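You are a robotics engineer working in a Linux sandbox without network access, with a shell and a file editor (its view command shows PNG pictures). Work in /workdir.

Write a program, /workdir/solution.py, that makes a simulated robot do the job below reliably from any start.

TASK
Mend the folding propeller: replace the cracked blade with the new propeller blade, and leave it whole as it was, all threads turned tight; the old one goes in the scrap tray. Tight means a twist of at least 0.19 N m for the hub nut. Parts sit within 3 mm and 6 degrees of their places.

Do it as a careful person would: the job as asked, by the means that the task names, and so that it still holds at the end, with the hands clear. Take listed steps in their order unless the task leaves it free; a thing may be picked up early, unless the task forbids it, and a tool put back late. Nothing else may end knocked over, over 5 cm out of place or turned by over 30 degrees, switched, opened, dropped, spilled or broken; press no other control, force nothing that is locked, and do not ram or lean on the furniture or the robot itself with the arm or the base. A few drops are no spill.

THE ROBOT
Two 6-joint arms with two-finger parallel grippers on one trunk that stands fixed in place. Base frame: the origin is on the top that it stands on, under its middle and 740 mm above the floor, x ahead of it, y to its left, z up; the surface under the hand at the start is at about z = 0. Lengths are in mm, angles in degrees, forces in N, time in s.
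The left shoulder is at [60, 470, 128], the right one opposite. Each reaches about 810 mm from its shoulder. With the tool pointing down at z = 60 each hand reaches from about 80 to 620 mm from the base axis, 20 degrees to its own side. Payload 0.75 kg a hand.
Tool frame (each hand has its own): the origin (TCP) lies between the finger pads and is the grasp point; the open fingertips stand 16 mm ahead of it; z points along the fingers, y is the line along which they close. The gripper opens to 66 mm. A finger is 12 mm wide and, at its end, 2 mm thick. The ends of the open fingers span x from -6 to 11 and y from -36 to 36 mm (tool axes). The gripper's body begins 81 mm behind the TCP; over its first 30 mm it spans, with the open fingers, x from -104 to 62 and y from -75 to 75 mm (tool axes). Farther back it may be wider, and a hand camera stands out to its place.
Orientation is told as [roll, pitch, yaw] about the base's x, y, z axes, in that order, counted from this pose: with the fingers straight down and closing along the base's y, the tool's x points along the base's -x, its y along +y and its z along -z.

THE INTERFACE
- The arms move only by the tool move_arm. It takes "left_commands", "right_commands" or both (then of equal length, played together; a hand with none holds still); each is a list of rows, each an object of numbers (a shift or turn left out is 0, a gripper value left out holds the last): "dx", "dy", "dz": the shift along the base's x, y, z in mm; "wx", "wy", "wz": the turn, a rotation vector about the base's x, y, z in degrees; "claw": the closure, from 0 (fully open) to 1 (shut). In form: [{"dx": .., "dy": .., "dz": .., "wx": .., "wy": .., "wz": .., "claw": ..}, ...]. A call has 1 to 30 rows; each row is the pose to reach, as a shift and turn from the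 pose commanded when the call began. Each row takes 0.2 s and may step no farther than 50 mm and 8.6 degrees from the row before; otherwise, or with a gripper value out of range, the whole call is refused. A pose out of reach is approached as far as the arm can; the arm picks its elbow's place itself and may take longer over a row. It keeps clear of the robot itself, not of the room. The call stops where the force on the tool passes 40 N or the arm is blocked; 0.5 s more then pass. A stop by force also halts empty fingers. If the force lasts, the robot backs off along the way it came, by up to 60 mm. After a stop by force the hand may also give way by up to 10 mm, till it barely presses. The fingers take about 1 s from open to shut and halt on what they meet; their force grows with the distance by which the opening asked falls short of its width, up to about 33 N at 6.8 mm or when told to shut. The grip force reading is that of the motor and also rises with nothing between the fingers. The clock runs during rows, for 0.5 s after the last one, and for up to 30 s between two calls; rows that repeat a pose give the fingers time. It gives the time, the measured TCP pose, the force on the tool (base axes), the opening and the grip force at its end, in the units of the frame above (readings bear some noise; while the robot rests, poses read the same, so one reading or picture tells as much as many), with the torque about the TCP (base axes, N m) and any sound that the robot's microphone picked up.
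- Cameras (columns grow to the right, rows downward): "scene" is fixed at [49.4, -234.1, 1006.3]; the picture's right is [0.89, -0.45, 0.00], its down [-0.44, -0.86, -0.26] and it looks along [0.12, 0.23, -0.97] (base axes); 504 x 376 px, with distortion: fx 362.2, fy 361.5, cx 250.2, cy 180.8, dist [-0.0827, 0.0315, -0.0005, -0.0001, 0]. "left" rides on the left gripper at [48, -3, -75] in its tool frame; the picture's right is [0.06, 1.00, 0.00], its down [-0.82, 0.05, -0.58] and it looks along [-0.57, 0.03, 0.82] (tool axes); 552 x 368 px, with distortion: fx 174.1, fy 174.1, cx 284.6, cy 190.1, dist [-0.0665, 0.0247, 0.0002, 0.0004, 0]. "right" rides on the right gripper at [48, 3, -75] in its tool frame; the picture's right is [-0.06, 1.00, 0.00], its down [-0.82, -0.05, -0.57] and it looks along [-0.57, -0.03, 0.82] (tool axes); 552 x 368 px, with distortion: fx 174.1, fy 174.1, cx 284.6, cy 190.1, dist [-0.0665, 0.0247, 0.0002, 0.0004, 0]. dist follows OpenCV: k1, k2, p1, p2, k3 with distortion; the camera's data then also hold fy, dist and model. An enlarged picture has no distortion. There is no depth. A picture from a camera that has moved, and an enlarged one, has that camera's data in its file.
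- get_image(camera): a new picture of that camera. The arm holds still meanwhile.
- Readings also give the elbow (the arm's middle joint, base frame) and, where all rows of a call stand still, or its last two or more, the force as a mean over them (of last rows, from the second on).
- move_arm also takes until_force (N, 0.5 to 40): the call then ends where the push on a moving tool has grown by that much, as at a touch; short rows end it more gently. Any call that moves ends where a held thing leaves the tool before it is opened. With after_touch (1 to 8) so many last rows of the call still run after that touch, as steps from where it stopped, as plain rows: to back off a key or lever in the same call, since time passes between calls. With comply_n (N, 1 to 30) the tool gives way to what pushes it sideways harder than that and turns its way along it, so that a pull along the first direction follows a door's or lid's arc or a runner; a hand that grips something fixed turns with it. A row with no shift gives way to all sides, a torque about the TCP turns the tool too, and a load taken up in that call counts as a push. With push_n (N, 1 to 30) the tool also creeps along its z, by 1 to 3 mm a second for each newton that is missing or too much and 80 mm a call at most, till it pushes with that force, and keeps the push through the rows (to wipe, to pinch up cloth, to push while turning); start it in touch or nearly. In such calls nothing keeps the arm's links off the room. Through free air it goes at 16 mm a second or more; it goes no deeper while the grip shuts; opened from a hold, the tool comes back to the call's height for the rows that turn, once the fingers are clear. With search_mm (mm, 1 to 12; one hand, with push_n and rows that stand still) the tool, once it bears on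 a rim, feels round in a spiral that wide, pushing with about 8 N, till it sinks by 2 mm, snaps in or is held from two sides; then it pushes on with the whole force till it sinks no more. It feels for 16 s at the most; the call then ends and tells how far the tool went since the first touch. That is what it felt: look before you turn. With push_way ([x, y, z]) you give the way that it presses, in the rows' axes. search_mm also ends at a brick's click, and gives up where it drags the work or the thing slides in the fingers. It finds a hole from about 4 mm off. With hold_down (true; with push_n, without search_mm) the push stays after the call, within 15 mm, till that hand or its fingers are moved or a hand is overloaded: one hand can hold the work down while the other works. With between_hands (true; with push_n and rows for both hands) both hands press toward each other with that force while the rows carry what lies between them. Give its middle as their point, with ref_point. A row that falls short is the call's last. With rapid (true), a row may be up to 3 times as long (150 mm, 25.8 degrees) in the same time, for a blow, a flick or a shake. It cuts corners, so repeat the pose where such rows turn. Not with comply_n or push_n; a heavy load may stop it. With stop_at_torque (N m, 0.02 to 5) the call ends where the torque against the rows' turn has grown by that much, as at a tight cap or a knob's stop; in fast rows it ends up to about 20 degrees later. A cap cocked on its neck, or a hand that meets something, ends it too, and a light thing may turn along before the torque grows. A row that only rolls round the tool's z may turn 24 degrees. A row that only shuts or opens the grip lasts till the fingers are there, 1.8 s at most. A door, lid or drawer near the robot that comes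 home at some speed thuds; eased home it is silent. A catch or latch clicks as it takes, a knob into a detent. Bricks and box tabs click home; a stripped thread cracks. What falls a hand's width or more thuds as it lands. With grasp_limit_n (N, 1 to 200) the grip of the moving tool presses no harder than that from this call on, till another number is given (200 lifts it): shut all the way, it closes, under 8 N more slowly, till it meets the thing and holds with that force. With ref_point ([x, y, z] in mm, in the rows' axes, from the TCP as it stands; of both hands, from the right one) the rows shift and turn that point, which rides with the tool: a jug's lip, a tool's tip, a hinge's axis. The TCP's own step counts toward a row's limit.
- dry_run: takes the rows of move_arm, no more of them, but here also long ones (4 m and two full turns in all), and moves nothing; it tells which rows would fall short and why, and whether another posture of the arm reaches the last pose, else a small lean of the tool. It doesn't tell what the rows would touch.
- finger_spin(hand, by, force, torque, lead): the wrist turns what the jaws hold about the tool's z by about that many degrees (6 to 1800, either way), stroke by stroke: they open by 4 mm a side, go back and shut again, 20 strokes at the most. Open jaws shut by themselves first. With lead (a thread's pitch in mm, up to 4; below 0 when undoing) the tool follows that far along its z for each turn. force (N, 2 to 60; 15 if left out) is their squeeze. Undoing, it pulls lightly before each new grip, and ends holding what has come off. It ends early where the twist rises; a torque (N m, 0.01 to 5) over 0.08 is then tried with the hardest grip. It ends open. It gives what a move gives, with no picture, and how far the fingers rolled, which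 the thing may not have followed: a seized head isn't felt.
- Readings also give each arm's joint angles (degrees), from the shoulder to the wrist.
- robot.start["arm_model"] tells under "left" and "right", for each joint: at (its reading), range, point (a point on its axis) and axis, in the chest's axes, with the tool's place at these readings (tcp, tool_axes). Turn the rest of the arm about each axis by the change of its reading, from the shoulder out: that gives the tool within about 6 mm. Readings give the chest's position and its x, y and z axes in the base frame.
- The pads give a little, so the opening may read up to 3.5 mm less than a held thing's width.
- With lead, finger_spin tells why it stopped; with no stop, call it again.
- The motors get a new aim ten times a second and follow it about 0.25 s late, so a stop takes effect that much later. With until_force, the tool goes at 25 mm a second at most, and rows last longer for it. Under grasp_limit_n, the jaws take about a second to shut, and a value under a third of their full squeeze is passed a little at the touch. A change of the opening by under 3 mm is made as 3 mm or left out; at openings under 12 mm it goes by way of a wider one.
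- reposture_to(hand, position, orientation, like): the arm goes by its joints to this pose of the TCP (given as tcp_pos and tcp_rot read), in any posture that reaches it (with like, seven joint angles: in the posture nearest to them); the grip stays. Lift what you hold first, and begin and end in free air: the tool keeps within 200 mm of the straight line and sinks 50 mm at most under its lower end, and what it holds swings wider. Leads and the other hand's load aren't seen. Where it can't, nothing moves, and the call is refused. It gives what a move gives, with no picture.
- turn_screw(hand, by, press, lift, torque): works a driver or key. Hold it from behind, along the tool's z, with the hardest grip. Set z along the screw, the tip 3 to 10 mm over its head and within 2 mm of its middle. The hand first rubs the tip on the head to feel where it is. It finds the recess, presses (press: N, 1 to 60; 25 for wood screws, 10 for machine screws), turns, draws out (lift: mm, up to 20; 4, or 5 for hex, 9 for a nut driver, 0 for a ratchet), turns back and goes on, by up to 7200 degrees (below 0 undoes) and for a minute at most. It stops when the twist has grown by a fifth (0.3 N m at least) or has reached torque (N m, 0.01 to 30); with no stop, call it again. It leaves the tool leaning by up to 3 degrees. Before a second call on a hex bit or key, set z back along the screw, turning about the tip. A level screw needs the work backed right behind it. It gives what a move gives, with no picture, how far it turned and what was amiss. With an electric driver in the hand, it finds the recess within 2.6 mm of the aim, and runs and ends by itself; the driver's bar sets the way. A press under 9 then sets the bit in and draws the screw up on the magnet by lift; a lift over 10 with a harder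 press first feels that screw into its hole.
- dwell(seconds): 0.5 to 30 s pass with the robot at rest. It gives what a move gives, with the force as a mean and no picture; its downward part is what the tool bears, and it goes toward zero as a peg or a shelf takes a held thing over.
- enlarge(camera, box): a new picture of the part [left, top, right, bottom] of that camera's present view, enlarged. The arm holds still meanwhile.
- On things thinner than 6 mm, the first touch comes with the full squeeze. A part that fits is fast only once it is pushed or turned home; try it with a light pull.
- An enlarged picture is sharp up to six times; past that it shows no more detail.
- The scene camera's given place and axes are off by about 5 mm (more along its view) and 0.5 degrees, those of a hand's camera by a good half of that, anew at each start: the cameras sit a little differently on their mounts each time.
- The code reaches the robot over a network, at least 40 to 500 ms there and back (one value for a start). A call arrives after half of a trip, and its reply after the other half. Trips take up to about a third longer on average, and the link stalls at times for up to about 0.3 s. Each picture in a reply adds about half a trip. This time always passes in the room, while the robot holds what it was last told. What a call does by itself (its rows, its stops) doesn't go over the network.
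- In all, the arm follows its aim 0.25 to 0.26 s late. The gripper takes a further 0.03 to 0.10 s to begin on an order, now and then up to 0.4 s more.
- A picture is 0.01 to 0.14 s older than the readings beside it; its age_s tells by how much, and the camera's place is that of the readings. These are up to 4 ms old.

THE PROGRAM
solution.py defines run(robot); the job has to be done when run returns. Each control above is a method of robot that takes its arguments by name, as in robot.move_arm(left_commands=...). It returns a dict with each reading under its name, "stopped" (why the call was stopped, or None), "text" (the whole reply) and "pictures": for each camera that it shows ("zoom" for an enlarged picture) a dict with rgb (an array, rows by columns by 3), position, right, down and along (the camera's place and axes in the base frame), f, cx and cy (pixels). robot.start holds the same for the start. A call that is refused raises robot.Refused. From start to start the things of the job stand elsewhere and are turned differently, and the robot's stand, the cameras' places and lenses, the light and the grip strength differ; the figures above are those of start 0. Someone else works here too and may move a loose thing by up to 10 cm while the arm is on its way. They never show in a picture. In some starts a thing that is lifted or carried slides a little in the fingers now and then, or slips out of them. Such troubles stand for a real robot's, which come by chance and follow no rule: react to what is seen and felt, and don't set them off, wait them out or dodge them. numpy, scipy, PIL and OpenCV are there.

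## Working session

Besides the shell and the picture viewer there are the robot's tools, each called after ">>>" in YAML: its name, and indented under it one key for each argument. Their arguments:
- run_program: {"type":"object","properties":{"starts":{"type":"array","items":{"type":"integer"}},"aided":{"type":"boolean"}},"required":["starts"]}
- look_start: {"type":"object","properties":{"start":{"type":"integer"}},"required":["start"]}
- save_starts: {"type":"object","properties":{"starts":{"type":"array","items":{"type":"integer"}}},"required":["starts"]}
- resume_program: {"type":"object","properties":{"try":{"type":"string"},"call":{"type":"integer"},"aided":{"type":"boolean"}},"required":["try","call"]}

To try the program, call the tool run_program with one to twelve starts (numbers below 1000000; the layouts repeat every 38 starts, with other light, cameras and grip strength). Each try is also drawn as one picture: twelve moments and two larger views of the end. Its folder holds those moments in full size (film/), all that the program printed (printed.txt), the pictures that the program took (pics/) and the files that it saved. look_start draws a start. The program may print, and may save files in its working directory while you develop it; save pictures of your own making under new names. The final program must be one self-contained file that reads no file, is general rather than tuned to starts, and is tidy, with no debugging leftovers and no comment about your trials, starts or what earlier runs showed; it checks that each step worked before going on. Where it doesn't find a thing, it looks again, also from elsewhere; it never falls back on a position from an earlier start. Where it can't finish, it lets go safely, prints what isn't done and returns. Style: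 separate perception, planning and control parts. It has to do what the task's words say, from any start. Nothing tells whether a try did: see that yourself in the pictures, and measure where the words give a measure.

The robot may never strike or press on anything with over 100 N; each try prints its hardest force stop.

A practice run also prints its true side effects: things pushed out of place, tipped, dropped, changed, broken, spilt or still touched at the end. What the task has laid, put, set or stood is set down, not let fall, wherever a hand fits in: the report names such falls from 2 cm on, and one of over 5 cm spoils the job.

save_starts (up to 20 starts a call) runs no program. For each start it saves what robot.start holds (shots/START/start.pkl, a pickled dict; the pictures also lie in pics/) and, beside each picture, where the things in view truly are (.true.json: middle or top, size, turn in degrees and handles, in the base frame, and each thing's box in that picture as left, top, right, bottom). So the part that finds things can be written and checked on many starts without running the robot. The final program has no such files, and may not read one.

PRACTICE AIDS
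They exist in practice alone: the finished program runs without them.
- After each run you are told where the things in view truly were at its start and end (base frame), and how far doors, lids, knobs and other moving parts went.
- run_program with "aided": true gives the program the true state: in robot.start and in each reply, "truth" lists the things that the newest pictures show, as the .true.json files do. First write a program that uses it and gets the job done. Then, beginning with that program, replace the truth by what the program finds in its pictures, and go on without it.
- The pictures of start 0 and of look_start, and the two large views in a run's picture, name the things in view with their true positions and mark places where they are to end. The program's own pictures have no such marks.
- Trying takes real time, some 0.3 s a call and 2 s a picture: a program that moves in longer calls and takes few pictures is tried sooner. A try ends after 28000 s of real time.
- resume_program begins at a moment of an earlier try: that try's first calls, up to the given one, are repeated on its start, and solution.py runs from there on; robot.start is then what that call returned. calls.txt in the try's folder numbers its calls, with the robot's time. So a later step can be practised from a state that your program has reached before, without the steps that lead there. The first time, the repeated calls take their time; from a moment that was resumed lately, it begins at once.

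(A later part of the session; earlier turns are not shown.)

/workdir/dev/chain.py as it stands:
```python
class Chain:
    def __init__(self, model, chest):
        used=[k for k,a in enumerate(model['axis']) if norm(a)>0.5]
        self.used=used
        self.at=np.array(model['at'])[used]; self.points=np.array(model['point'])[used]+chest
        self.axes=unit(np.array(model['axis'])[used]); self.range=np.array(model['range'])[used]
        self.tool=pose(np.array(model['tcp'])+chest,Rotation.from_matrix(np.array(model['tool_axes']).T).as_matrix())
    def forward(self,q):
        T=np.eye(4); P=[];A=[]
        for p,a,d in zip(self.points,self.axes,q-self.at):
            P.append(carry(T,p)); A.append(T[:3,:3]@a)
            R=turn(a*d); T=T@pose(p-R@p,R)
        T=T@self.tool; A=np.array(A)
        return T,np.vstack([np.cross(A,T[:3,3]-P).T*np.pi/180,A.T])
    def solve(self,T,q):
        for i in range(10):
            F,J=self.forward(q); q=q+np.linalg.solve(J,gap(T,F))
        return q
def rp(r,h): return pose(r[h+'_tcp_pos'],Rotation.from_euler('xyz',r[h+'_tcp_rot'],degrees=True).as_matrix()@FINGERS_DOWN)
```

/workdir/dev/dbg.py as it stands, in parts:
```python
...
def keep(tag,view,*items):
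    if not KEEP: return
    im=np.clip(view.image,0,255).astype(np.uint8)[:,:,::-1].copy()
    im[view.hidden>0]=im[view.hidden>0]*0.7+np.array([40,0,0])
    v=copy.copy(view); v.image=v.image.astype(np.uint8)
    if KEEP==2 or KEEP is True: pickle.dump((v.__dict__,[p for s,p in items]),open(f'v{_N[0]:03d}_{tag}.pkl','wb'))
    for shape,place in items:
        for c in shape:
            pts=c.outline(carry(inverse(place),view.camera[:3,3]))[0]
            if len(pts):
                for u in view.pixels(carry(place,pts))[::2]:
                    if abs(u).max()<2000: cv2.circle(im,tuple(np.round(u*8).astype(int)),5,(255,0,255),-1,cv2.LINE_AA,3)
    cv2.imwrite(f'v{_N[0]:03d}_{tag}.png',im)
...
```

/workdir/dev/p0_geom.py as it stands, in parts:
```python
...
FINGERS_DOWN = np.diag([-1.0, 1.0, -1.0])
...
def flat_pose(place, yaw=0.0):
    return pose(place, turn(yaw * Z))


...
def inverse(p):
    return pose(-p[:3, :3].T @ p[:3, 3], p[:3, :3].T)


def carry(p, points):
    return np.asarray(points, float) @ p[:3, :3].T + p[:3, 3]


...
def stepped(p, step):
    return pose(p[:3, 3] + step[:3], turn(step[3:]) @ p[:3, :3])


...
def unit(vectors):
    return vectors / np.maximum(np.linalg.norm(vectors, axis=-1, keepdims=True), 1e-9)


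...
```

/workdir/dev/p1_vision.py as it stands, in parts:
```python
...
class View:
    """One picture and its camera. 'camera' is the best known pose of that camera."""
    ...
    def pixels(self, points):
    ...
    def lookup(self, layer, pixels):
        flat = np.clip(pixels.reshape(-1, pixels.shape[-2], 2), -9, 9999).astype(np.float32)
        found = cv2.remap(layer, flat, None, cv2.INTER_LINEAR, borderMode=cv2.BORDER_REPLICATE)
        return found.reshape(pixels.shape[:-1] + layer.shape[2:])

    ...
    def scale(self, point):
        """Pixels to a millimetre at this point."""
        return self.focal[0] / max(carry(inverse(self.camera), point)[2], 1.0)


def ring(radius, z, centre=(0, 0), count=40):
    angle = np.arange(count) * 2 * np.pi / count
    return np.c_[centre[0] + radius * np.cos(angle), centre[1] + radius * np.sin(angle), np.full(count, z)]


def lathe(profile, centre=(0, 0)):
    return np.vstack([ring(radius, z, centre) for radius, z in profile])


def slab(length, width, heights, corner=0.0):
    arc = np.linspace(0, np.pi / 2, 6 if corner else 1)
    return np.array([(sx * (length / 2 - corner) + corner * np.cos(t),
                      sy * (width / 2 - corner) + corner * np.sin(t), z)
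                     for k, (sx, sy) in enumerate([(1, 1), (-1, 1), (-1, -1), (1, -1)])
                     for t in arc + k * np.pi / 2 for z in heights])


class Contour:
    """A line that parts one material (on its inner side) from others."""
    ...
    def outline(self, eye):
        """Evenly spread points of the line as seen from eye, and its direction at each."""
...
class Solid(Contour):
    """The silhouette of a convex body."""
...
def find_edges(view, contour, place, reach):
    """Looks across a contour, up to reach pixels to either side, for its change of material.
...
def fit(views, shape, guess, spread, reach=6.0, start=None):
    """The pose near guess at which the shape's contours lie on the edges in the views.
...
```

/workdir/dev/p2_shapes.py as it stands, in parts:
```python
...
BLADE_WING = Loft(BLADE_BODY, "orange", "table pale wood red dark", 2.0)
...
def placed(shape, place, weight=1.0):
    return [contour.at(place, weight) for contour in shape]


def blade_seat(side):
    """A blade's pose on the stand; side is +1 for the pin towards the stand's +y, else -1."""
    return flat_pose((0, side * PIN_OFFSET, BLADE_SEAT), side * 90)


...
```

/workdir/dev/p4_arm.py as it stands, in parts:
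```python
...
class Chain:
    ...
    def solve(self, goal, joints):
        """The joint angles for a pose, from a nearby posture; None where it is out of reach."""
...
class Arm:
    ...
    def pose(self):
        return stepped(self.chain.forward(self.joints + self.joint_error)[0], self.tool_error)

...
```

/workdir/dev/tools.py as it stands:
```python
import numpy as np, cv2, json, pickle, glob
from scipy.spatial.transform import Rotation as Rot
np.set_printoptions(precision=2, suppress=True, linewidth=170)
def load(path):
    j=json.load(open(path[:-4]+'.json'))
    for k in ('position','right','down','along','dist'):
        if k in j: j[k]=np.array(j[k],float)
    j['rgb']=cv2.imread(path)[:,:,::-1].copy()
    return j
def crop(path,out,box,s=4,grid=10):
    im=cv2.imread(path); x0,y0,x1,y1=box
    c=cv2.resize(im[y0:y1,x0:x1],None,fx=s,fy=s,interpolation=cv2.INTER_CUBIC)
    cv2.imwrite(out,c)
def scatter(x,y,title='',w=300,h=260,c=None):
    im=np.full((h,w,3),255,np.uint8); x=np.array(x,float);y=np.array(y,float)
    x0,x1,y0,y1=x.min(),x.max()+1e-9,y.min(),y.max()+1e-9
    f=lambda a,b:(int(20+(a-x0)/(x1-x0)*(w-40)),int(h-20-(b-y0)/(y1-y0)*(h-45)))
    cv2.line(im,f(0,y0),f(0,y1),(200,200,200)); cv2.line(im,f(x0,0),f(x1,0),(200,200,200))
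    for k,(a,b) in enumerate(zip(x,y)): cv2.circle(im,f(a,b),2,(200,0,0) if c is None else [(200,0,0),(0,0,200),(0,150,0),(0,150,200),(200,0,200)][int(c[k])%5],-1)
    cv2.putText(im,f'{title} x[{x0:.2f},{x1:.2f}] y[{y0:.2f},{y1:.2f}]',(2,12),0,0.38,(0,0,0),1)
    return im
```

View /tmp/m.png

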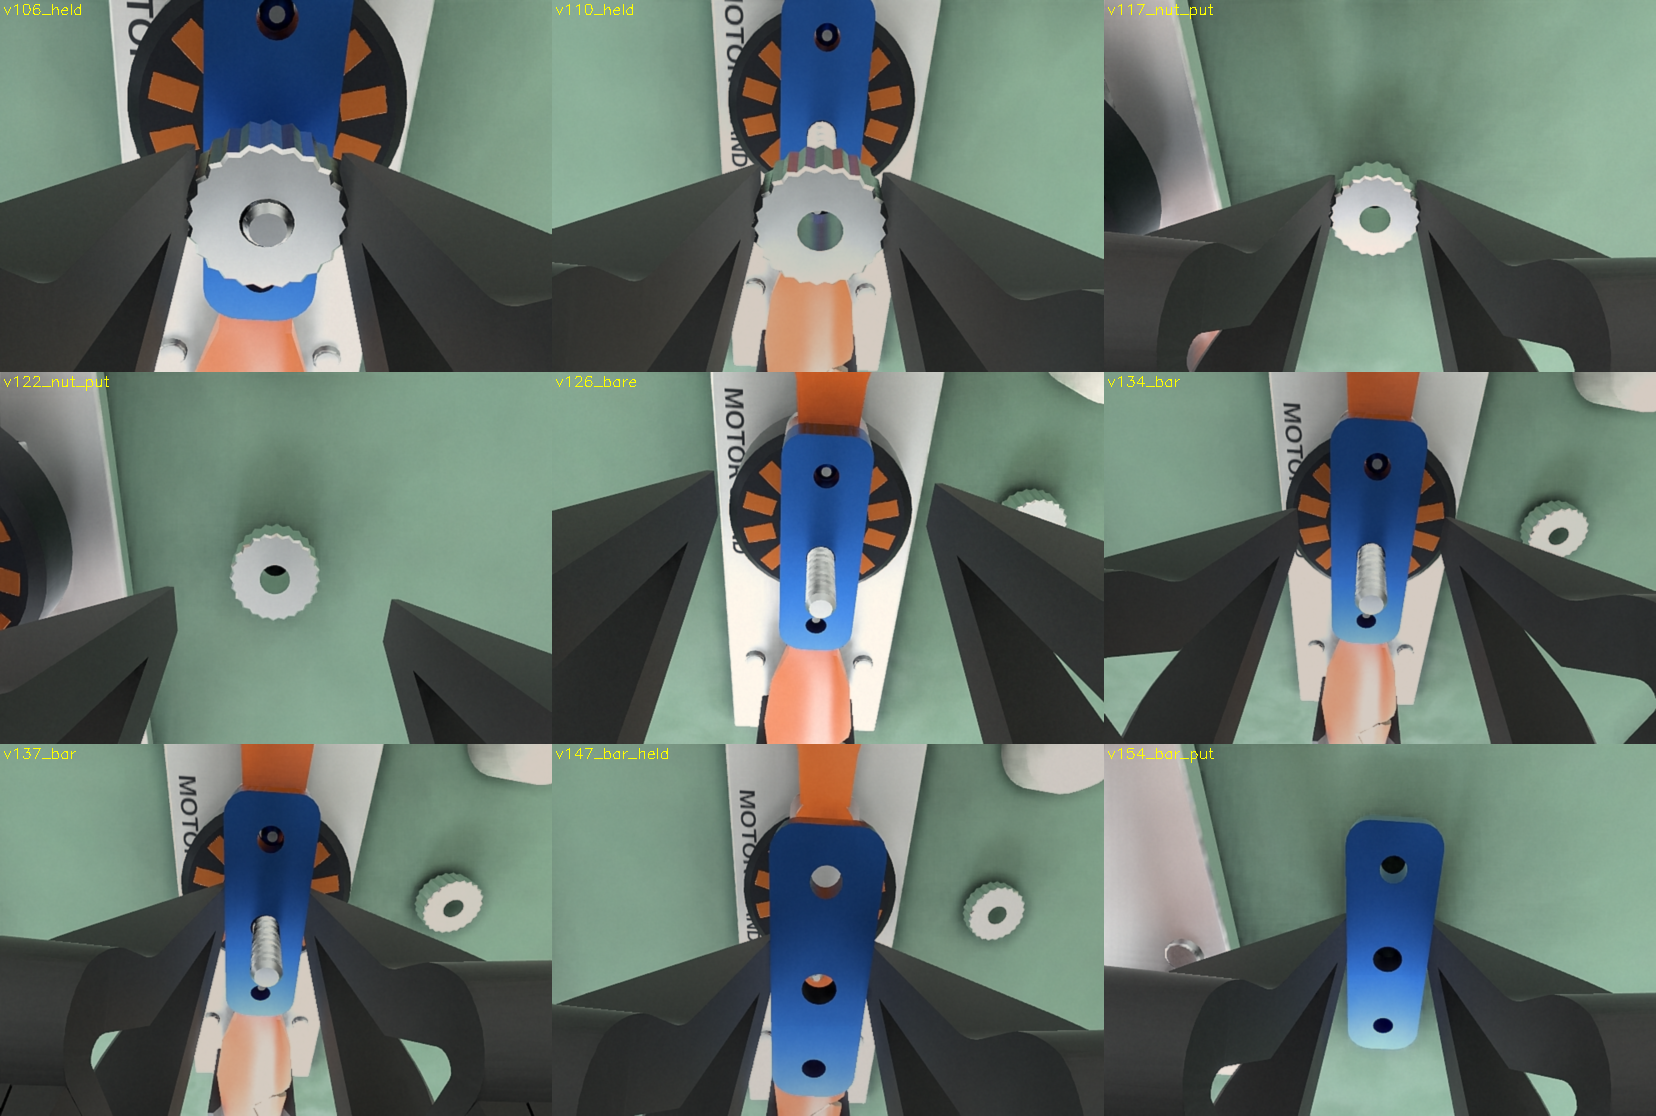

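View /tmp/m2.png

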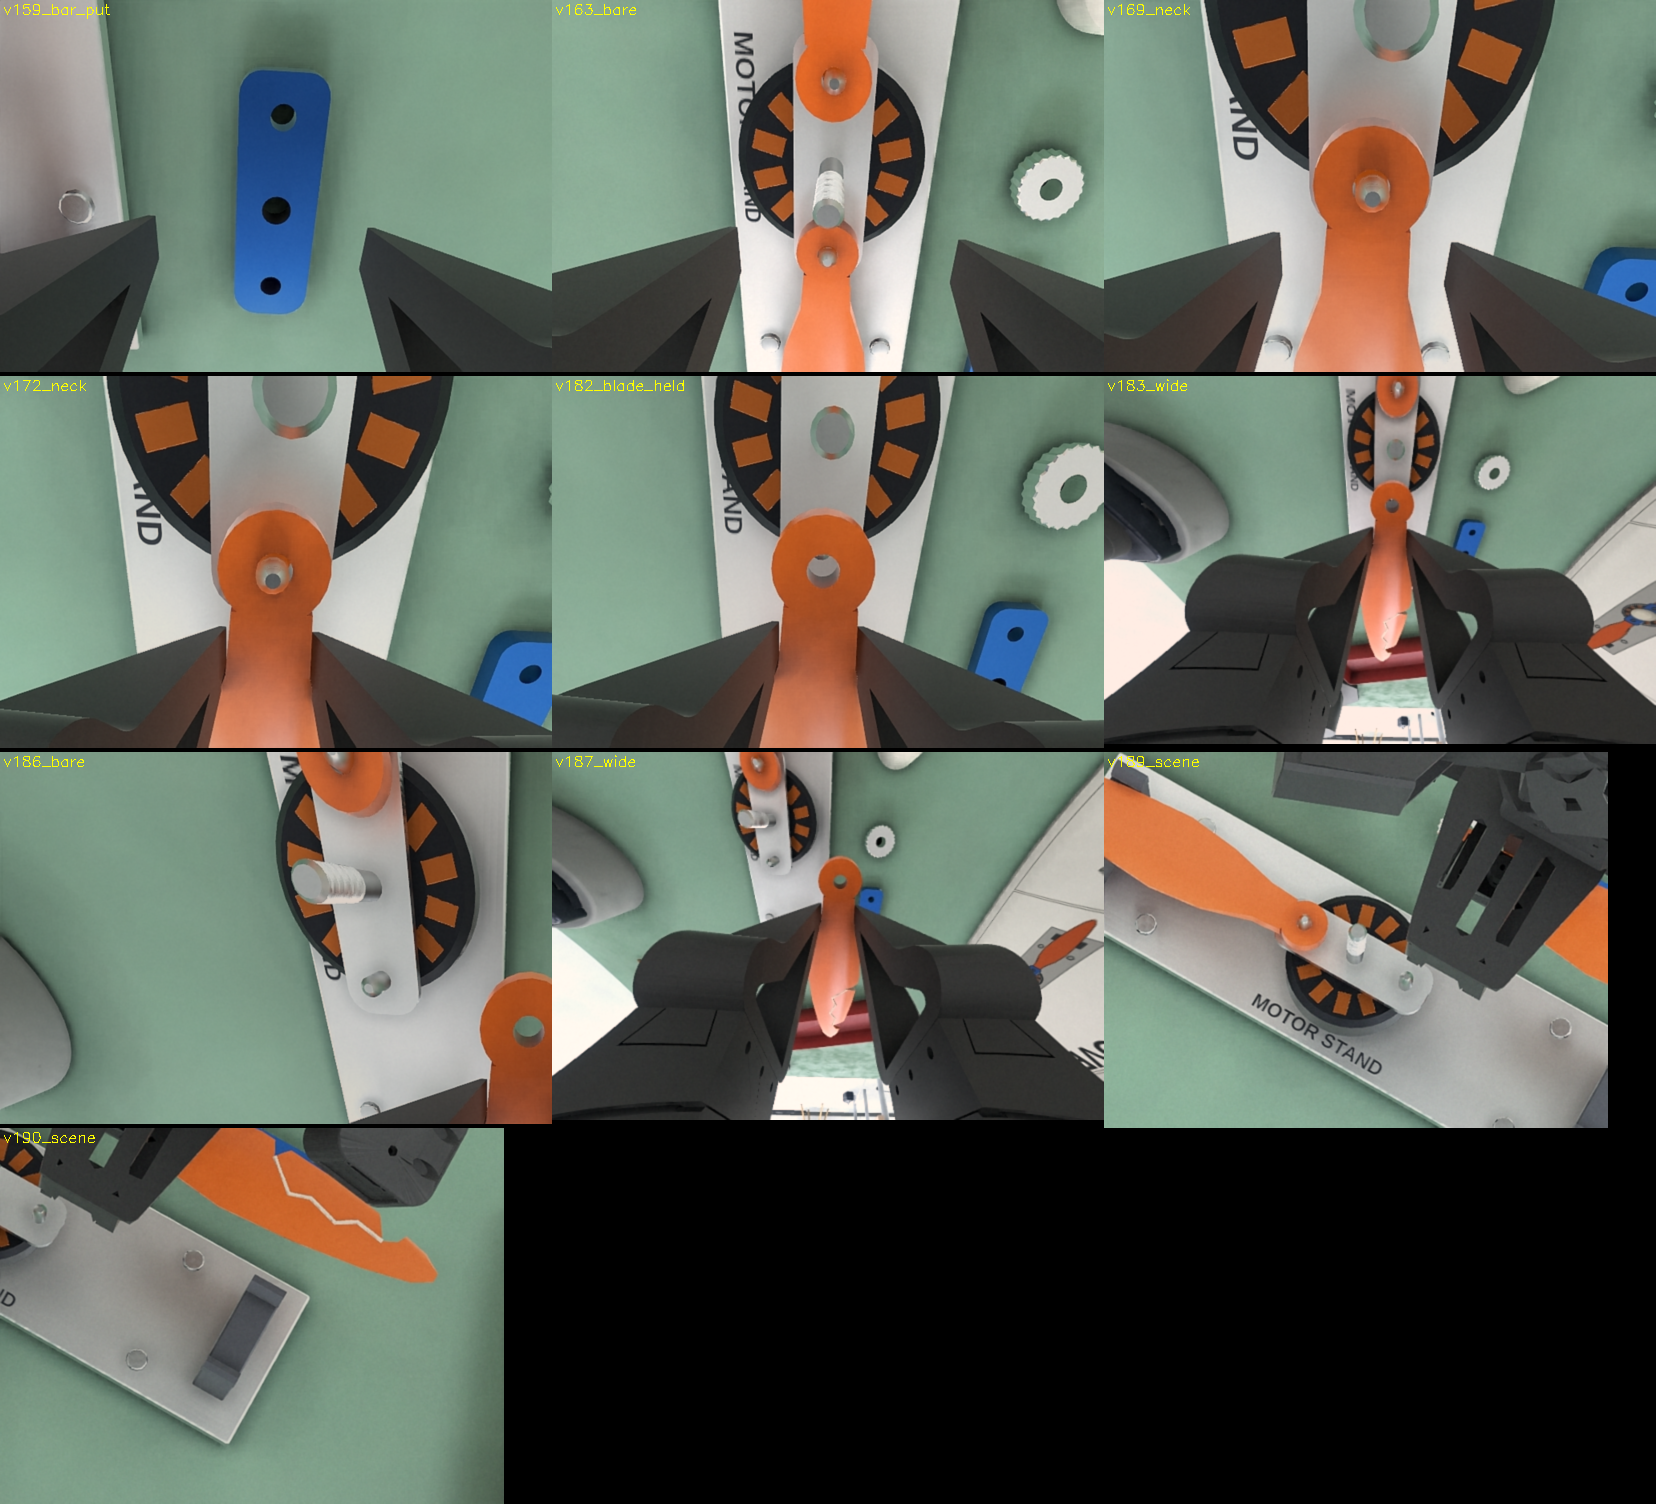

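```bash
cd /workdir; cat dev/m6.py | head -130; ls runs/015_start3/pics | grep png | tr '\n' ' '
```

```text
import sys; sys.path.insert(0,'dev')
from tools import *
exec(open('dev/p0_geom.py').read()); exec(open('dev/v1.py').read()); exec(open('dev/chain.py').read())
from scipy.optimize import least_squares
ST=np.array([12,20,28,38,50,62,74,86,100,115,130,142,152,159,163.])
def sections(B):
    B=B.reshape(-1,5); t=np.arange(24)*np.pi/12
    out=[]
    for s,(c,h,tw,y,z) in zip(ST,B):
        pts=np.array([(-c,-4),(c,-4),(c,h-4),(-c,h-4)]*6)
        out.append(np.c_[np.full(24,s),pts])
    return np.array(out)
SZ=np.array([62,86,92,97,101,104,106.5,108])
def solids(D):
    d={}
    d['plate']=slab(D[0],300,0,[D[1]])
    d['bar']=slab(D[3],D[4],D[2],[53,62])
    d['spin']=np.vstack([ring(r,z,36) for r,z in zip(D[5:13],SZ)])
    d['root']=np.vstack([ring(D[13],-4),ring(D[13],4)])
    d['hole']=ring(D[14],4,24)
    d['rest']=slab(D[15],D[16],0,[D[17]-28])+[D[18],D[19],0]
    d['blade']=sections(D[22:]).reshape(-1,3)
    return d
def hull_idx(V,eye):
    rays=unit(V-eye); ahead=unit(rays.mean(0))
    for k in range(40):
        worst = rays[np.argmin(rays @ ahead)]
        if worst @ ahead > 0.2: break
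        ahead = unit(ahead + worst * 0.2)
    side = unit(np.cross(ahead, X if abs(ahead[0]) < 0.8 else Y))
    flat = np.c_[rays @ side, rays @ np.cross(ahead, side)] / (rays @ ahead)[:, None]
    i=cv2.convexHull((flat * 1000).astype(np.float32), returnPoints=False)[:, 0]
    return np.r_[i,i[:1]]
def blade_idx(V,eye):
    S=V.reshape(len(ST),-1,3)-eye; m=-eye[1:]
    ang=np.arctan2(m[0]*S[...,2]-m[1]*S[...,1],m[0]*S[...,1]+m[1]*S[...,2])
    k=np.arange(len(ST))*24
    return np.r_[k+ang.argmax(1),(k+ang.argmin(1))[::-1]]
def samp(V,idx,step):
    line=V[idx]; lengths=np.linalg.norm(np.diff(line,axis=0),axis=1); ends=np.r_[0,np.cumsum(lengths)]
    at=np.arange(step/2,ends[-1],step); k=np.searchsorted(ends,at,'right')-1
    return idx[k],idx[k+1],((at-ends[k])/lengths[k])[:,None]
def parts(kind,D):
    if kind=='stand': return [('plate',pose(),'pale',('table',),4),('bar',pose(),'blue',('table','pale','orange'),1.5),('spin',pose(),'pale',('table','blue','orange','dark'),1.5),
       ('blade',flat_pose([0,D[20],49],90),'orange',('table','pale','dark'),2.5),('blade2',flat_pose([0,-D[20],49],-90),'orange',('table','pale','dark'),2.5)]
    return [('rest',pose(),'wood',('table',),4),('blade',pose(),'orange2',('wood','table'),2),('root',pose(),'orange2',('wood','table'),1.5),('hole',pose(),'dark',('orange2',),1)]
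_c=colours
def colours(rgb):
    k=_c(rgb); logs=np.log(rgb+6.); a,b=logs[...,0]-logs[...,1],logs[...,2]-logs[...,1]
    k['orange2']=k['orange']*ramp(a,0.35,0.5); k['wood']=ramp(a,0.0,0.1)*ramp(a,0.5,0.35)*ramp(-b,0.15,0.25)
    return k
def observe(kind,v,seen,D,reach):
    sol=solids(D); obs=[]
    for k,(name,T,ins,outs,step) in enumerate(parts(kind,D)):
        V=sol[name.rstrip('2')]; eye=inverse(seen@T)[:3,3]
        idx=blade_idx(V,eye) if name.startswith('blade') else hull_idx(V,eye)
        i,j,f=samp(V,idx,step); P=V[i]*(1-f)+V[j]*f
        u,n,w=find_edges(v,seen@T,P,unit(V[j]-V[i]),ins,outs,reach)
        if name=='blade2': w=w*(P[:,0]<72)
        if name=='root': w=w*(P[:,0]<6)
        if name=='bar': w=w*(np.abs(P[:,1])>24)
        g=w>0; obs.append((i[g],j[g],f[g],u[g],n[g],w[g]))
    return obs
def resid(kind,v,seen,D,sol,obs):
    r=[]
    for (name,T,*_),(i,j,f,u,n,w) in zip(parts(kind,D),obs):
        V=sol[name.rstrip('2')]; r.append(((v.pixels(carry(seen@T,V[i]*(1-f)+V[j]*f))-u)*n).sum(1)*w)
    return np.concatenate(r)
def refit(d,D,reaches):
    sol=solids(D)
    for reach in reaches:
        obs=observe(d['kind'],d['v'],d['seen'],D,reach); s0=d['seen']
        x=least_squares(lambda x:np.r_[resid(d['kind'],d['v'],s0@stepped(pose(),x),D,sol,obs)/max(.3,reach/8),x/10],np.zeros(6),loss='cauchy').x
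        d['seen']=s0@stepped(pose(),x)
    d['obs']=obs; return resid(d['kind'],d['v'],d['seen'],D,sol,obs)
if __name__=='__main__':
  B=np.array([[8,3.5,0,0,0],[8.5,3,0,0,0],[10,3,0,0,0],[14,2.5,0,0,0],[17,2,0,0,0],[18.5,2,0,0,0],[19,2,0,0,0],[18,2,0,0,0],[17,1.5,0,0,0],[15,1.5,0,0,0],[13,1,0,0,0],[10,1,0,0,0],[7,1,0,0,0],[4.5,1,0,0,0],[2,1,0,0,0.]])
  B[:,1]=[8,8,7,5,3,2,2,2,1.5,1.5,1.5,1,1,1,1]
  D=np.r_[80,7,6,24,74,18,18,16.5,14,11,8,4.5,1,10.5,3.2,200,90,8,75,0,26,0,B.ravel()]; D0=D.copy()
  data=[]
  for run,S in (('004_start4',[215,100,0]),('005_start4',[215,100,0]),('006_start34',[215,-50,0])):
    L=pickle.load(open(f'runs/{run}/log.pkl','rb'))
    for n,kw,r in L:
        if n=='move_arm': last=r
        if kw.get('camera')!='left' or last['left_gripper_width']<60 or last['left_tcp_pos'][2]<60: continue
        v=View(list(r['pictures'].values())[0])
        kind='rest' if last['left_tcp_pos'][1]>300 else 'stand'
        O=pose(S) if kind=='stand' else flat_pose([288,428,28],15)@pose([-77,0,0])
        C=np.array([-3.5,-14.7,0,-2.4,-2.8,1.9]) if run[:3]=='006' else np.array([6,5,0,3,-2.5,-4.2]) if kind=='stand' else np.array([2,-2,0,2,-3,-4.])
        T=rp(last,'left'); cam=stepped(T,C)@inverse(T)@v.camera
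        d=dict(kind=kind,v=v,seen=inverse(cam)@O,name=run)
        if n=='enlarge': d['seen']=data[-1]['seen'].copy(); r_=refit(d,D,[8,5,3,2])
        else: r_=refit(d,D,[16,12,8,5,3,2,2])
        data.append(d); d['last']=last; d['n']=n
  sig=np.r_[np.ones(22)*3,np.tile([3,2,15,2,2],len(ST))]
  for it in range(10):
    # Gauss-Newton with the poses eliminated
    sol=solids(D); H=np.diag(1/sig**2); g=(D-D0)/sig**2; tot=[]
    Sm=np.zeros((5*(len(ST)-2),len(D)))
    for k in range(len(ST)-2):
        for c,s in enumerate([3,0.7,2,0.3,0.3]): Sm[k*5+c,[22+k*5+c,27+k*5+c,32+k*5+c]]=np.array([1,-2,1])/s
    H+=Sm.T@Sm; g+=Sm.T@Sm@D
    sols=[(D+np.eye(len(D))[k]*0.02) for k in range(len(D))]; sols=[(a,solids(a)) for a in sols]
    for d in data:
        refit(d,D,[3,3]); f=lambda s,D,sol:resid(d['kind'],d['v'],s,D,sol,d['obs'])/0.35
        r=f(d['seen'],D,sol); w=1/np.sqrt(1+r**2)
        Jp=np.array([(f(d['seen']@stepped(pose(),np.eye(6)[k]*0.02),D,sol)-r)/0.02 for k in range(6)]).T*w[:,None]
        Jd=np.array([(f(d['seen'],a,s)-r)/0.02 for a,s in sols]).T*w[:,None]
        Jd=Jd-Jp@np.linalg.solve(Jp.T@Jp+np.eye(6)*0.01,Jp.T@Jd)
        H+=Jd.T@Jd; g+=Jd.T@(r*w); tot.append(r*0.35)
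    D=D-np.linalg.solve(H,g)*1.2
  print(np.sqrt(np.mean(np.minimum(np.concatenate(tot)**2,1))),D[:22])
  print(np.c_[ST,D[22:].reshape(-1,5)[:,:2]].T)
  pickle.dump((D,data),open('dev/bundle.pkl','wb'))
  out=[]
  for k in (2,4,8,13,15,17):
    d=data[k]; v=d['v']; im=v.rgb[:,:,::-1].copy(); sol=solids(D)
    for (name,T,*_),(i,j,f,u,n,w) in zip(parts(d['kind'],D),d['obs']):
        V=sol[name.rstrip('2')]
        for u in v.pixels(carry(d['seen']@T,V[i]*(1-f)+V[j]*f)): cv2.circle(im,tuple(np.round(u*8).astype(int)),6,(255,0,255),-1,cv2.LINE_AA,3)
    out.append(im)
  cv2.imwrite('pics/m.png',np.vstack([np.hstack(out[:3]),np.hstack(out[3:])]))

  for d in data:
    if d['name']=='006_start34':
        v=d['v']; cam=pose([215,-50,0])@inverse(d['seen']); T=rp(d['last'],'left'); tool=cam@inverse(v.camera)@T@stepped(pose(),np.array([0.34,2.35,-1.39,0.35,0.1,-0.19]))
        print(d['last']['left_tcp_rot'],gap(tool,T))
129_left.png 130_zoom.png 133_left.png 135_zoom.png 137_left.png 140_scene.png 141_left.png 142_zoom.png 145_scene.png 146_left.png 147_zoom.png 149_left.png 150_left.png 151_zoom.png 154_left.png 159_left.png 160_zoom.png 162_left.png 163_zoom.png 165_scene.png 167_scene.png 169_scene.png 171_scene.png 172_left.png 173_zoom.png 175_left.png 178_scene.png 179_left.png 180_zoom.png 183_scene.png 184_left.png 185_zoom.png 187_left.png 188_left.png 189_zoom.png 191_left.png 194_left.png 195_zoom.png 198_left.png 199_zoom.png 201_scene.png 203_scene.png 205_scene.png 207_scene.png 208_left.png 209_zoom.png 210_left.png 212_left.png 213_zoom.png 214_left.png 215_scene.png 216_zoom.png 217_zoom.png 
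```

```bash
cd /workdir; cat > dev/lib.py <<'E'
import sys,pickle,glob,os,json
for f in ('p0_geom.py','p1_vision.py','p2_shapes.py','p4_arm.py'): exec(compile(open(f'/workdir/dev/{f}').read(),f,'exec'))
np.set_printoptions(precision=2, suppress=True, linewidth=190)
def six(p):
    R=p[:3,:3]
    if R[2,2]<0: R=R@FINGERS_DOWN
    return np.r_[p[:3,3],Rotation.from_matrix(R).as_euler('xyz',degrees=True)]
def vload(f):
    d,ps=pickle.load(open(f,'rb')); v=View.__new__(View); v.__dict__=d; v.image=v.image.astype(np.float32); return v,ps
def draw(view,items,out=None,s=1):
    im=np.clip(view.image,0,255).astype(np.uint8)[:,:,::-1].copy()
    im=cv2.resize(im,None,fx=s,fy=s,interpolation=cv2.INTER_CUBIC)
    for shape,place in items:
        for c in shape:
            pts=c.outline(carry(inverse(place),view.camera[:3,3]))[0]
            if len(pts):
                for u in view.pixels(carry(place,pts)):
                    if abs(u).max()<2000: cv2.circle(im,tuple(np.round(((u+.5)*s-.5)*8).astype(int)),6,(255,0,255),-1,cv2.LINE_AA,3)
    if out: cv2.imwrite(out,im)
    return im
def back(view,px,z):
    p=cv2.undistortPoints(np.array(px,float).reshape(-1,1,2),np.array([[view.focal[0],0,view.centre[0]],[0,view.focal[1],view.centre[1]],[0,0,1]]),view.dist)[:,0]
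    d=np.c_[p,np.ones(len(p))]@view.camera[:3,:3].T; o=view.camera[:3,3]
    return o+d*((z-o[2])/d[:,2])[:,None]
E
cat > dev/m7.py <<'E'
exec(open('/workdir/dev/lib.py').read())
D='/workdir/runs/015_start3/'
ims=[]
for f,z in (('v163_bare',38),('v186_bare',38),('v126_bare',38),('v182_blade_held',38)):
    v,ps=vload(D+f+'.pkl'); S=ps[0] if 'held' not in f and '186' not in f else vload(D+'v163_bare.pkl')[1][0]
    v.camera=inverse(S)@v.camera; print(f,v.camera[:3,3],v.focal)
    g=np.arange(-45,45,0.2); xs,ys=np.meshgrid(g,g[::-1]); im=v.lookup(v.image,v.pixels(np.stack([xs,ys,xs*0+z],-1)))
    im=np.clip(im,0,255).astype(np.uint8)[:,:,::-1].copy()
    for r in (10,20,30): cv2.circle(im,(225,224),r*5,(255,255,0),1)
    ims.append(im)
cv2.imwrite('/tmp/m.png',np.hstack(ims))
E
python3 dev/m7.py
```

```text
v163_bare [  1.74  43.62 201.77] [481.4 481.4]
v186_bare [ 45.99  -0.16 188.92] [387.2 387.2]
v126_bare [ -4.94  75.67 182.2 ] [481.4 481.4]
v182_blade_held [ -2.47   0.77 172.63] [410.2 410.2]
```

View /tmp/m.png

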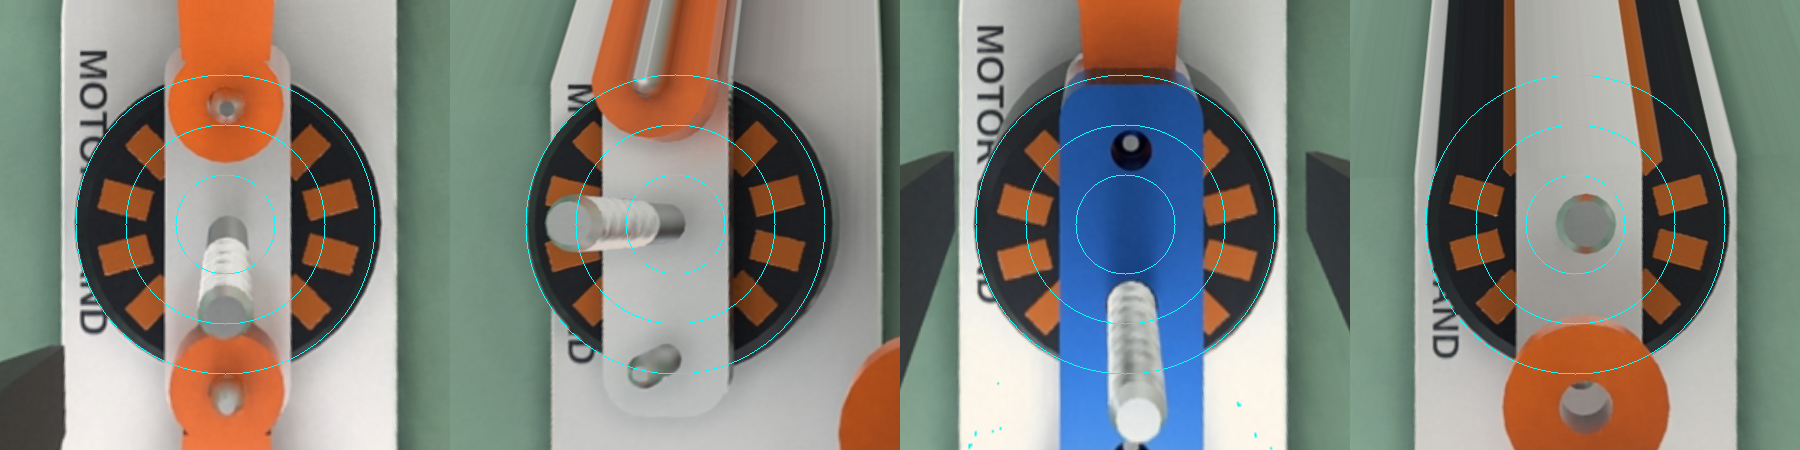

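```bash
cd /workdir; cat > dev/m8.py <<'E'
exec(open('/workdir/dev/lib.py').read())
from scipy.optimize import least_squares
from scipy.spatial import cKDTree
P0=dict(cz=38,c0=16,c1=26,cw=3.5,ph=15,mr=30,mz=37.5,sr=4,sz=88,sc=1,bl=73.7,bw=23.6,bc=7,h1=3.6,h0=4.4,hx=26,bx=0,by=0,bz=53,pw=79.8,pz=6.8,hw=12,rr=10.45,nr=12.5,nz=77,nh=4.4,nt=9)
K=list(P0)
def loop(v): return np.vstack([v,v[:1]])
def shapes(p,state):
    s=[Solid(slab(p['pw'],300,[p['pz']]),'pale','table',3.0)]
    s+=[Solid(lathe([(p['mr'],8),(p['mr'],p['mz'])]),'dark','pale table',1.5,keep=lambda q:np.abs(q[:,0])>17)]
    for k in (0,1,4,5,6,7,10,11):
        c=np.array([(x,y,p['cz']) for x in (p['c0'],p['c1']) for y in (-p['cw'],p['cw'])])
        s.append(Solid(carry(flat_pose((0,0,0),p['ph']+30*k),c),'orange','dark',1.2,keep=lambda q:np.abs(q[:,0])>16))
    for side in (1,-1):
        if side==1 or 'old' in state:
            s+=placed([BLADE_WING],blade_seat(side),0.3)
            if 'bar' not in state and side==1: s+=placed([Solid(lathe([(p['rr'],0),(p['rr'],8)]),'orange','pale',1.0,keep=lambda q:q[:,0]<5)],blade_seat(side))
    if 'bar' in state:
        B=flat_pose((p['bx'],p['by'],p['bz']),90)
        s+=placed([Solid(slab(p['bl'],p['bw'],(0,9),p['bc']),'blue','table pale orange dark',1.2)],B)
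        if 'nut' not in state:
            s+=[Solid(lathe([(p['sr'],63),(p['sr'],p['sz']-p['sc']),(p['sr']-p['sc'],p['sz'])]),'pale','blue',0.8,keep=lambda q:q[:,2]>64)]
    else:
        s+=[Contour(np.array([(k*p['hw'],k*-14,45),(k*p['hw'],k*14,45)])[::-1],'pale','dark',1.0) for k in (1,-1)]
    if 'nut' in state:
        s+=[Solid(lathe([(p['nr'],p['nz'])]),'pale','blue dark',0.8)]
    return s
def prep():
    data=[]
    for run,files in (('012_start3',['023','024','028','032','036','045']),('015_start3',['126','134','163','169','182','186'])):
        D=f'/workdir/runs/{run}/'; rec=pickle.load(open(D+'rec.pkl','rb'))
        S=vload(D+'v024_nut.pkl')[1][0]
        for n in files:
            f=glob.glob(D+f'v{n}_*.pkl')
            if not f: continue
            z,_=vload(f[0]); n=int(n); pic=dict(rec[n-1][2]['pictures']['left']); pic['rgb']=cv2.imdecode(np.frombuffer(pic['rgb'],np.uint8),1)
            w=View(pic); w.camera=z.camera=inverse(S)@z.camera
            state='old bar nut' if n<100 else 'old bar' if n<140 else 'old' if n<175 else ''
            data.append(dict(views=[w,z],state=state,pose=pose(),n=n))
    return data
def line_px(view,c,place):
    line=c.line(carry(inverse(place@c.place),view.camera[:3,3]))
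    t=np.linspace(0,1,12,endpoint=False)[None,:,None] if len(line)<20 else np.zeros((1,1,1))
    line=np.vstack([(line[:-1,None]*(1-t)+line[1:,None]*t).reshape(-1,3),line[-1:]])
    return view.pixels(carry(place@c.place,line))
def dist(px,spots):
    a,b=px[:-1],px[1:]; d=b-a; L=np.maximum((d*d).sum(1),1e-9)
    t=np.clip(((spots[:,None]-a)*d).sum(-1)/L,0,1); e=spots[:,None]-a-t[...,None]*d
    k=(e*e).sum(-1).argmin(1); e=e[np.arange(len(spots)),k]; n=unit(np.c_[d[k,1],-d[k,0]])
    return (e*n).sum(1)
def resid(d,p,place):
    sh=shapes(p,d['state']); out=[]
    for v,obs in zip(d['views'],d['obs']):
        for c,(spots,w) in zip(sh,obs):
            if len(w): out.append(dist(line_px(v,c,place),spots)*w/(0.3+v.focal[0]/3000))
    return np.concatenate(out)
if __name__=='__main__':
    data=prep(); p=dict(P0); x0=np.array([P0[k] for k in K],float); x=x0.copy()
    for it in range(7):
        p=dict(zip(K,x)); H=np.eye(len(K))/9; g=(x-x0)/9
        for d in data:
            sh=shapes(p,d['state']); f=fit(d['views'],sh,d['pose'],[5,5,5,2,2,2],4 if it==0 else 1.5); d['pose']=f.pose; d['sup']=f.support
            d['obs']=[[(lambda e:(e[1][e[3]>0.3],e[3][e[3]>0.3]*np.sqrt(c.weight)))(find_edges(v,c,d['pose'],5 if it<2 else 3)) for c in sh] for v in d['views']]
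            r=resid(d,p,d['pose']); w=1/np.sqrt(1+r**2/(9 if it<2 else 1))
            Jp=np.array([(resid(d,p,stepped(d['pose'],e*0.02))-r)/0.02 for e in np.eye(6)]).T*w[:,None]
            Jd=np.array([(resid(d,{**p,k:p[k]+0.02},d['pose'])-r)/0.02 for k in K]).T*w[:,None]
            Jp,Jd=np.clip(Jp,-60,60),np.clip(Jd,-30,30)
            Jd=Jd-Jp@np.linalg.solve(Jp.T@Jp,Jp.T@Jd); H+=Jd.T@Jd*.25; g+=Jd.T@(r*w)*.25
        x=x-np.linalg.solve(H,g)
    print({k:(round(v,2),round(s,2)) for k,v,s in zip(K,x.tolist(),np.sqrt(np.diag(np.linalg.inv(H))).tolist())})
    for d in data: print(d['n'],six(d['pose']),round(d['sup'],2))
    ims=[draw(d['views'][1],[(shapes(p,d['state']),d['pose'])]) for d in data]
    cv2.imwrite('/tmp/m.png',np.vstack([np.hstack([ims[k] for k in r]) for r in ((0,2,5),(7,9,10))]))
E
time python3 dev/m8.py
```

```text
{'cz': (38.94, 0.11), 'c0': (15.96, 0.06), 'c1': (25.93, 0.04), 'cw': (3.03, 0.01), 'ph': (15.05, 0.03), 'mr': (30.73, 0.04), 'mz': (36.1, 0.13), 'sr': (3.98, 0.02), 'sz': (86.64, 2.12), 'sc': (2.35, 2.12), 'bl': (73.02, 0.14), 'bw': (23.96, 0.05), 'bc': (6.28, 0.11), 'h1': (3.6, 3.0), 'h0': (4.4, 3.0), 'hx': (26.0, 3.0), 'bx': (0.02, 0.02), 'by': (0.37, 0.04), 'bz': (52.78, 0.14), 'pw': (79.65, 0.08), 'pz': (6.34, 0.18), 'hw': (12.0, 0.03), 'rr': (10.4, 0.03), 'nr': (12.69, 0.03), 'nz': (75.74, 0.14), 'nh': (4.4, 3.0), 'nt': (9.0, 3.0)}
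24 [ 0.31 -0.31  0.38  0.   -0.11  0.03] 0.82
28 [ 0.07 -0.08  0.51  0.04 -0.25  0.  ] 0.57
32 [-0.11 -0.36  0.78  0.14 -0.28  0.05] 0.65
36 [ 0.3  -0.01  0.7   0.07 -0.1   0.09] 0.82
45 [ 0.2  -0.27  0.23  0.14 -0.1   0.06] 0.63
126 [ 0.3  -0.89  0.41 -0.07 -0.16  0.08] 0.75
134 [ 0.25 -0.86  0.48 -0.18 -0.11  0.05] 0.64
163 [ 0.46 -0.02  0.99  0.03 -0.1   0.08] 0.88
169 [ 0.22  0.81  0.87  0.09 -0.16  0.04] 0.71
182 [ 0.56  0.51 -0.13  0.13 -0.05  0.08] 0.79
186 [0.24 0.37 0.46 0.27 0.15 0.02] 0.67
real	0m33.008s
user	0m33.037s
sys	0m0.136s
```

View /tmp/m.png

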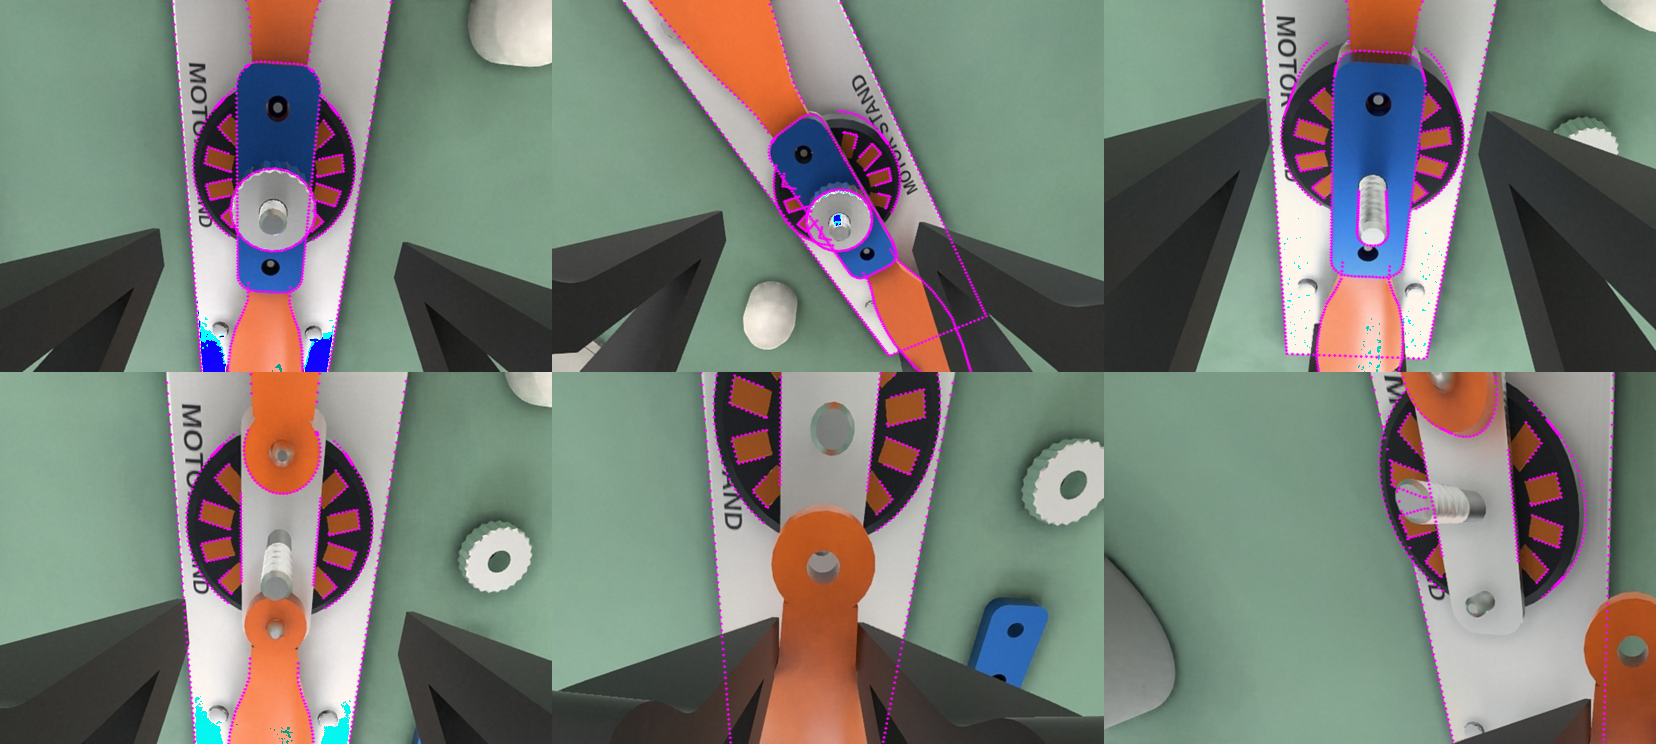

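```bash
cd /workdir; sed -i 's/v.image=v.image.astype(np.uint8)/v.image=np.clip(v.image,0,255).astype(np.uint8)/' dev/dbg.py; cat > dev/m9.py <<'E'
exec(open('/workdir/dev/m8.py').read().split("if __name__")[0])
p={**P0,**dict(cz=39,cw=3,mr=30.8,mz=36,bw=24,bc=6,bl=73.6,sz=86,nz=76,nr=12.7,pz=6.5)}
data=prep(); ims=[]
def C(v): return Contour(loop(v),'pale','pale',0.8)
def crop(v,items,pt,r=22,s=5):
    im=draw(v,items,s=s); u=v.pixels(np.array(pt,float)); k=r*v.scale(np.array(pt,float))
    x0,y0=int((u[0]-k)*s),int((u[1]-k)*s); im=cv2.copyMakeBorder(im,2000,2000,2000,2000,0)[y0+2000:y0+2000+int(2*k*s),x0+2000:x0+2000+int(2*k*s)]
    return cv2.resize(im,(400,400),interpolation=cv2.INTER_AREA)
for d in data:
    if d['n'] not in (163,182,186,169,126,134,28): continue
    f=fit(d['views'],shapes(p,d['state']),pose(),[5,5,5,2,2,2],4); v=d['views'][1]; v.camera=inverse(f.pose)@v.camera
    n=d['n']
    pins=[C(ring(r,z,(0,k*26))) for k in (1,-1) for r,z in ((2.6,45),(2.6,56),(1.3,60))]
    shaft=[C(ring(3,86)),C(ring(4,85))]
    if n in (163,182,134):
        N=np.array([85,-12,0]); ims.append(crop(v,[([C(ring(13,14.5,N)),C(ring(13,5,N)),C(ring(4.4,14.5,N))],pose())],N+[0,0,10]))
    if n==186: ims.append(crop(v,[(pins,pose())],[0,-26,52],12)); ims.append(crop(v,[(shaft,pose())],[0,0,70],20))
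    if n in (169,163): ims.append(crop(v,[(pins[2::3]+[C(ring(3.1,53,(0,-26)))],pose())],[0,-26,55],12))
    if n==126: ims.append(crop(v,[([C(ring(3.6,62,(0,26))),C(ring(4.4,62))]+shaft+pins[2::3],pose())],[0,5,66],26))
cv2.imwrite('/tmp/m.png',np.vstack([np.hstack(ims[:4]),np.hstack(ims[4:8])]))
E
python3 dev/m9.py
```

```text
(no output)
```

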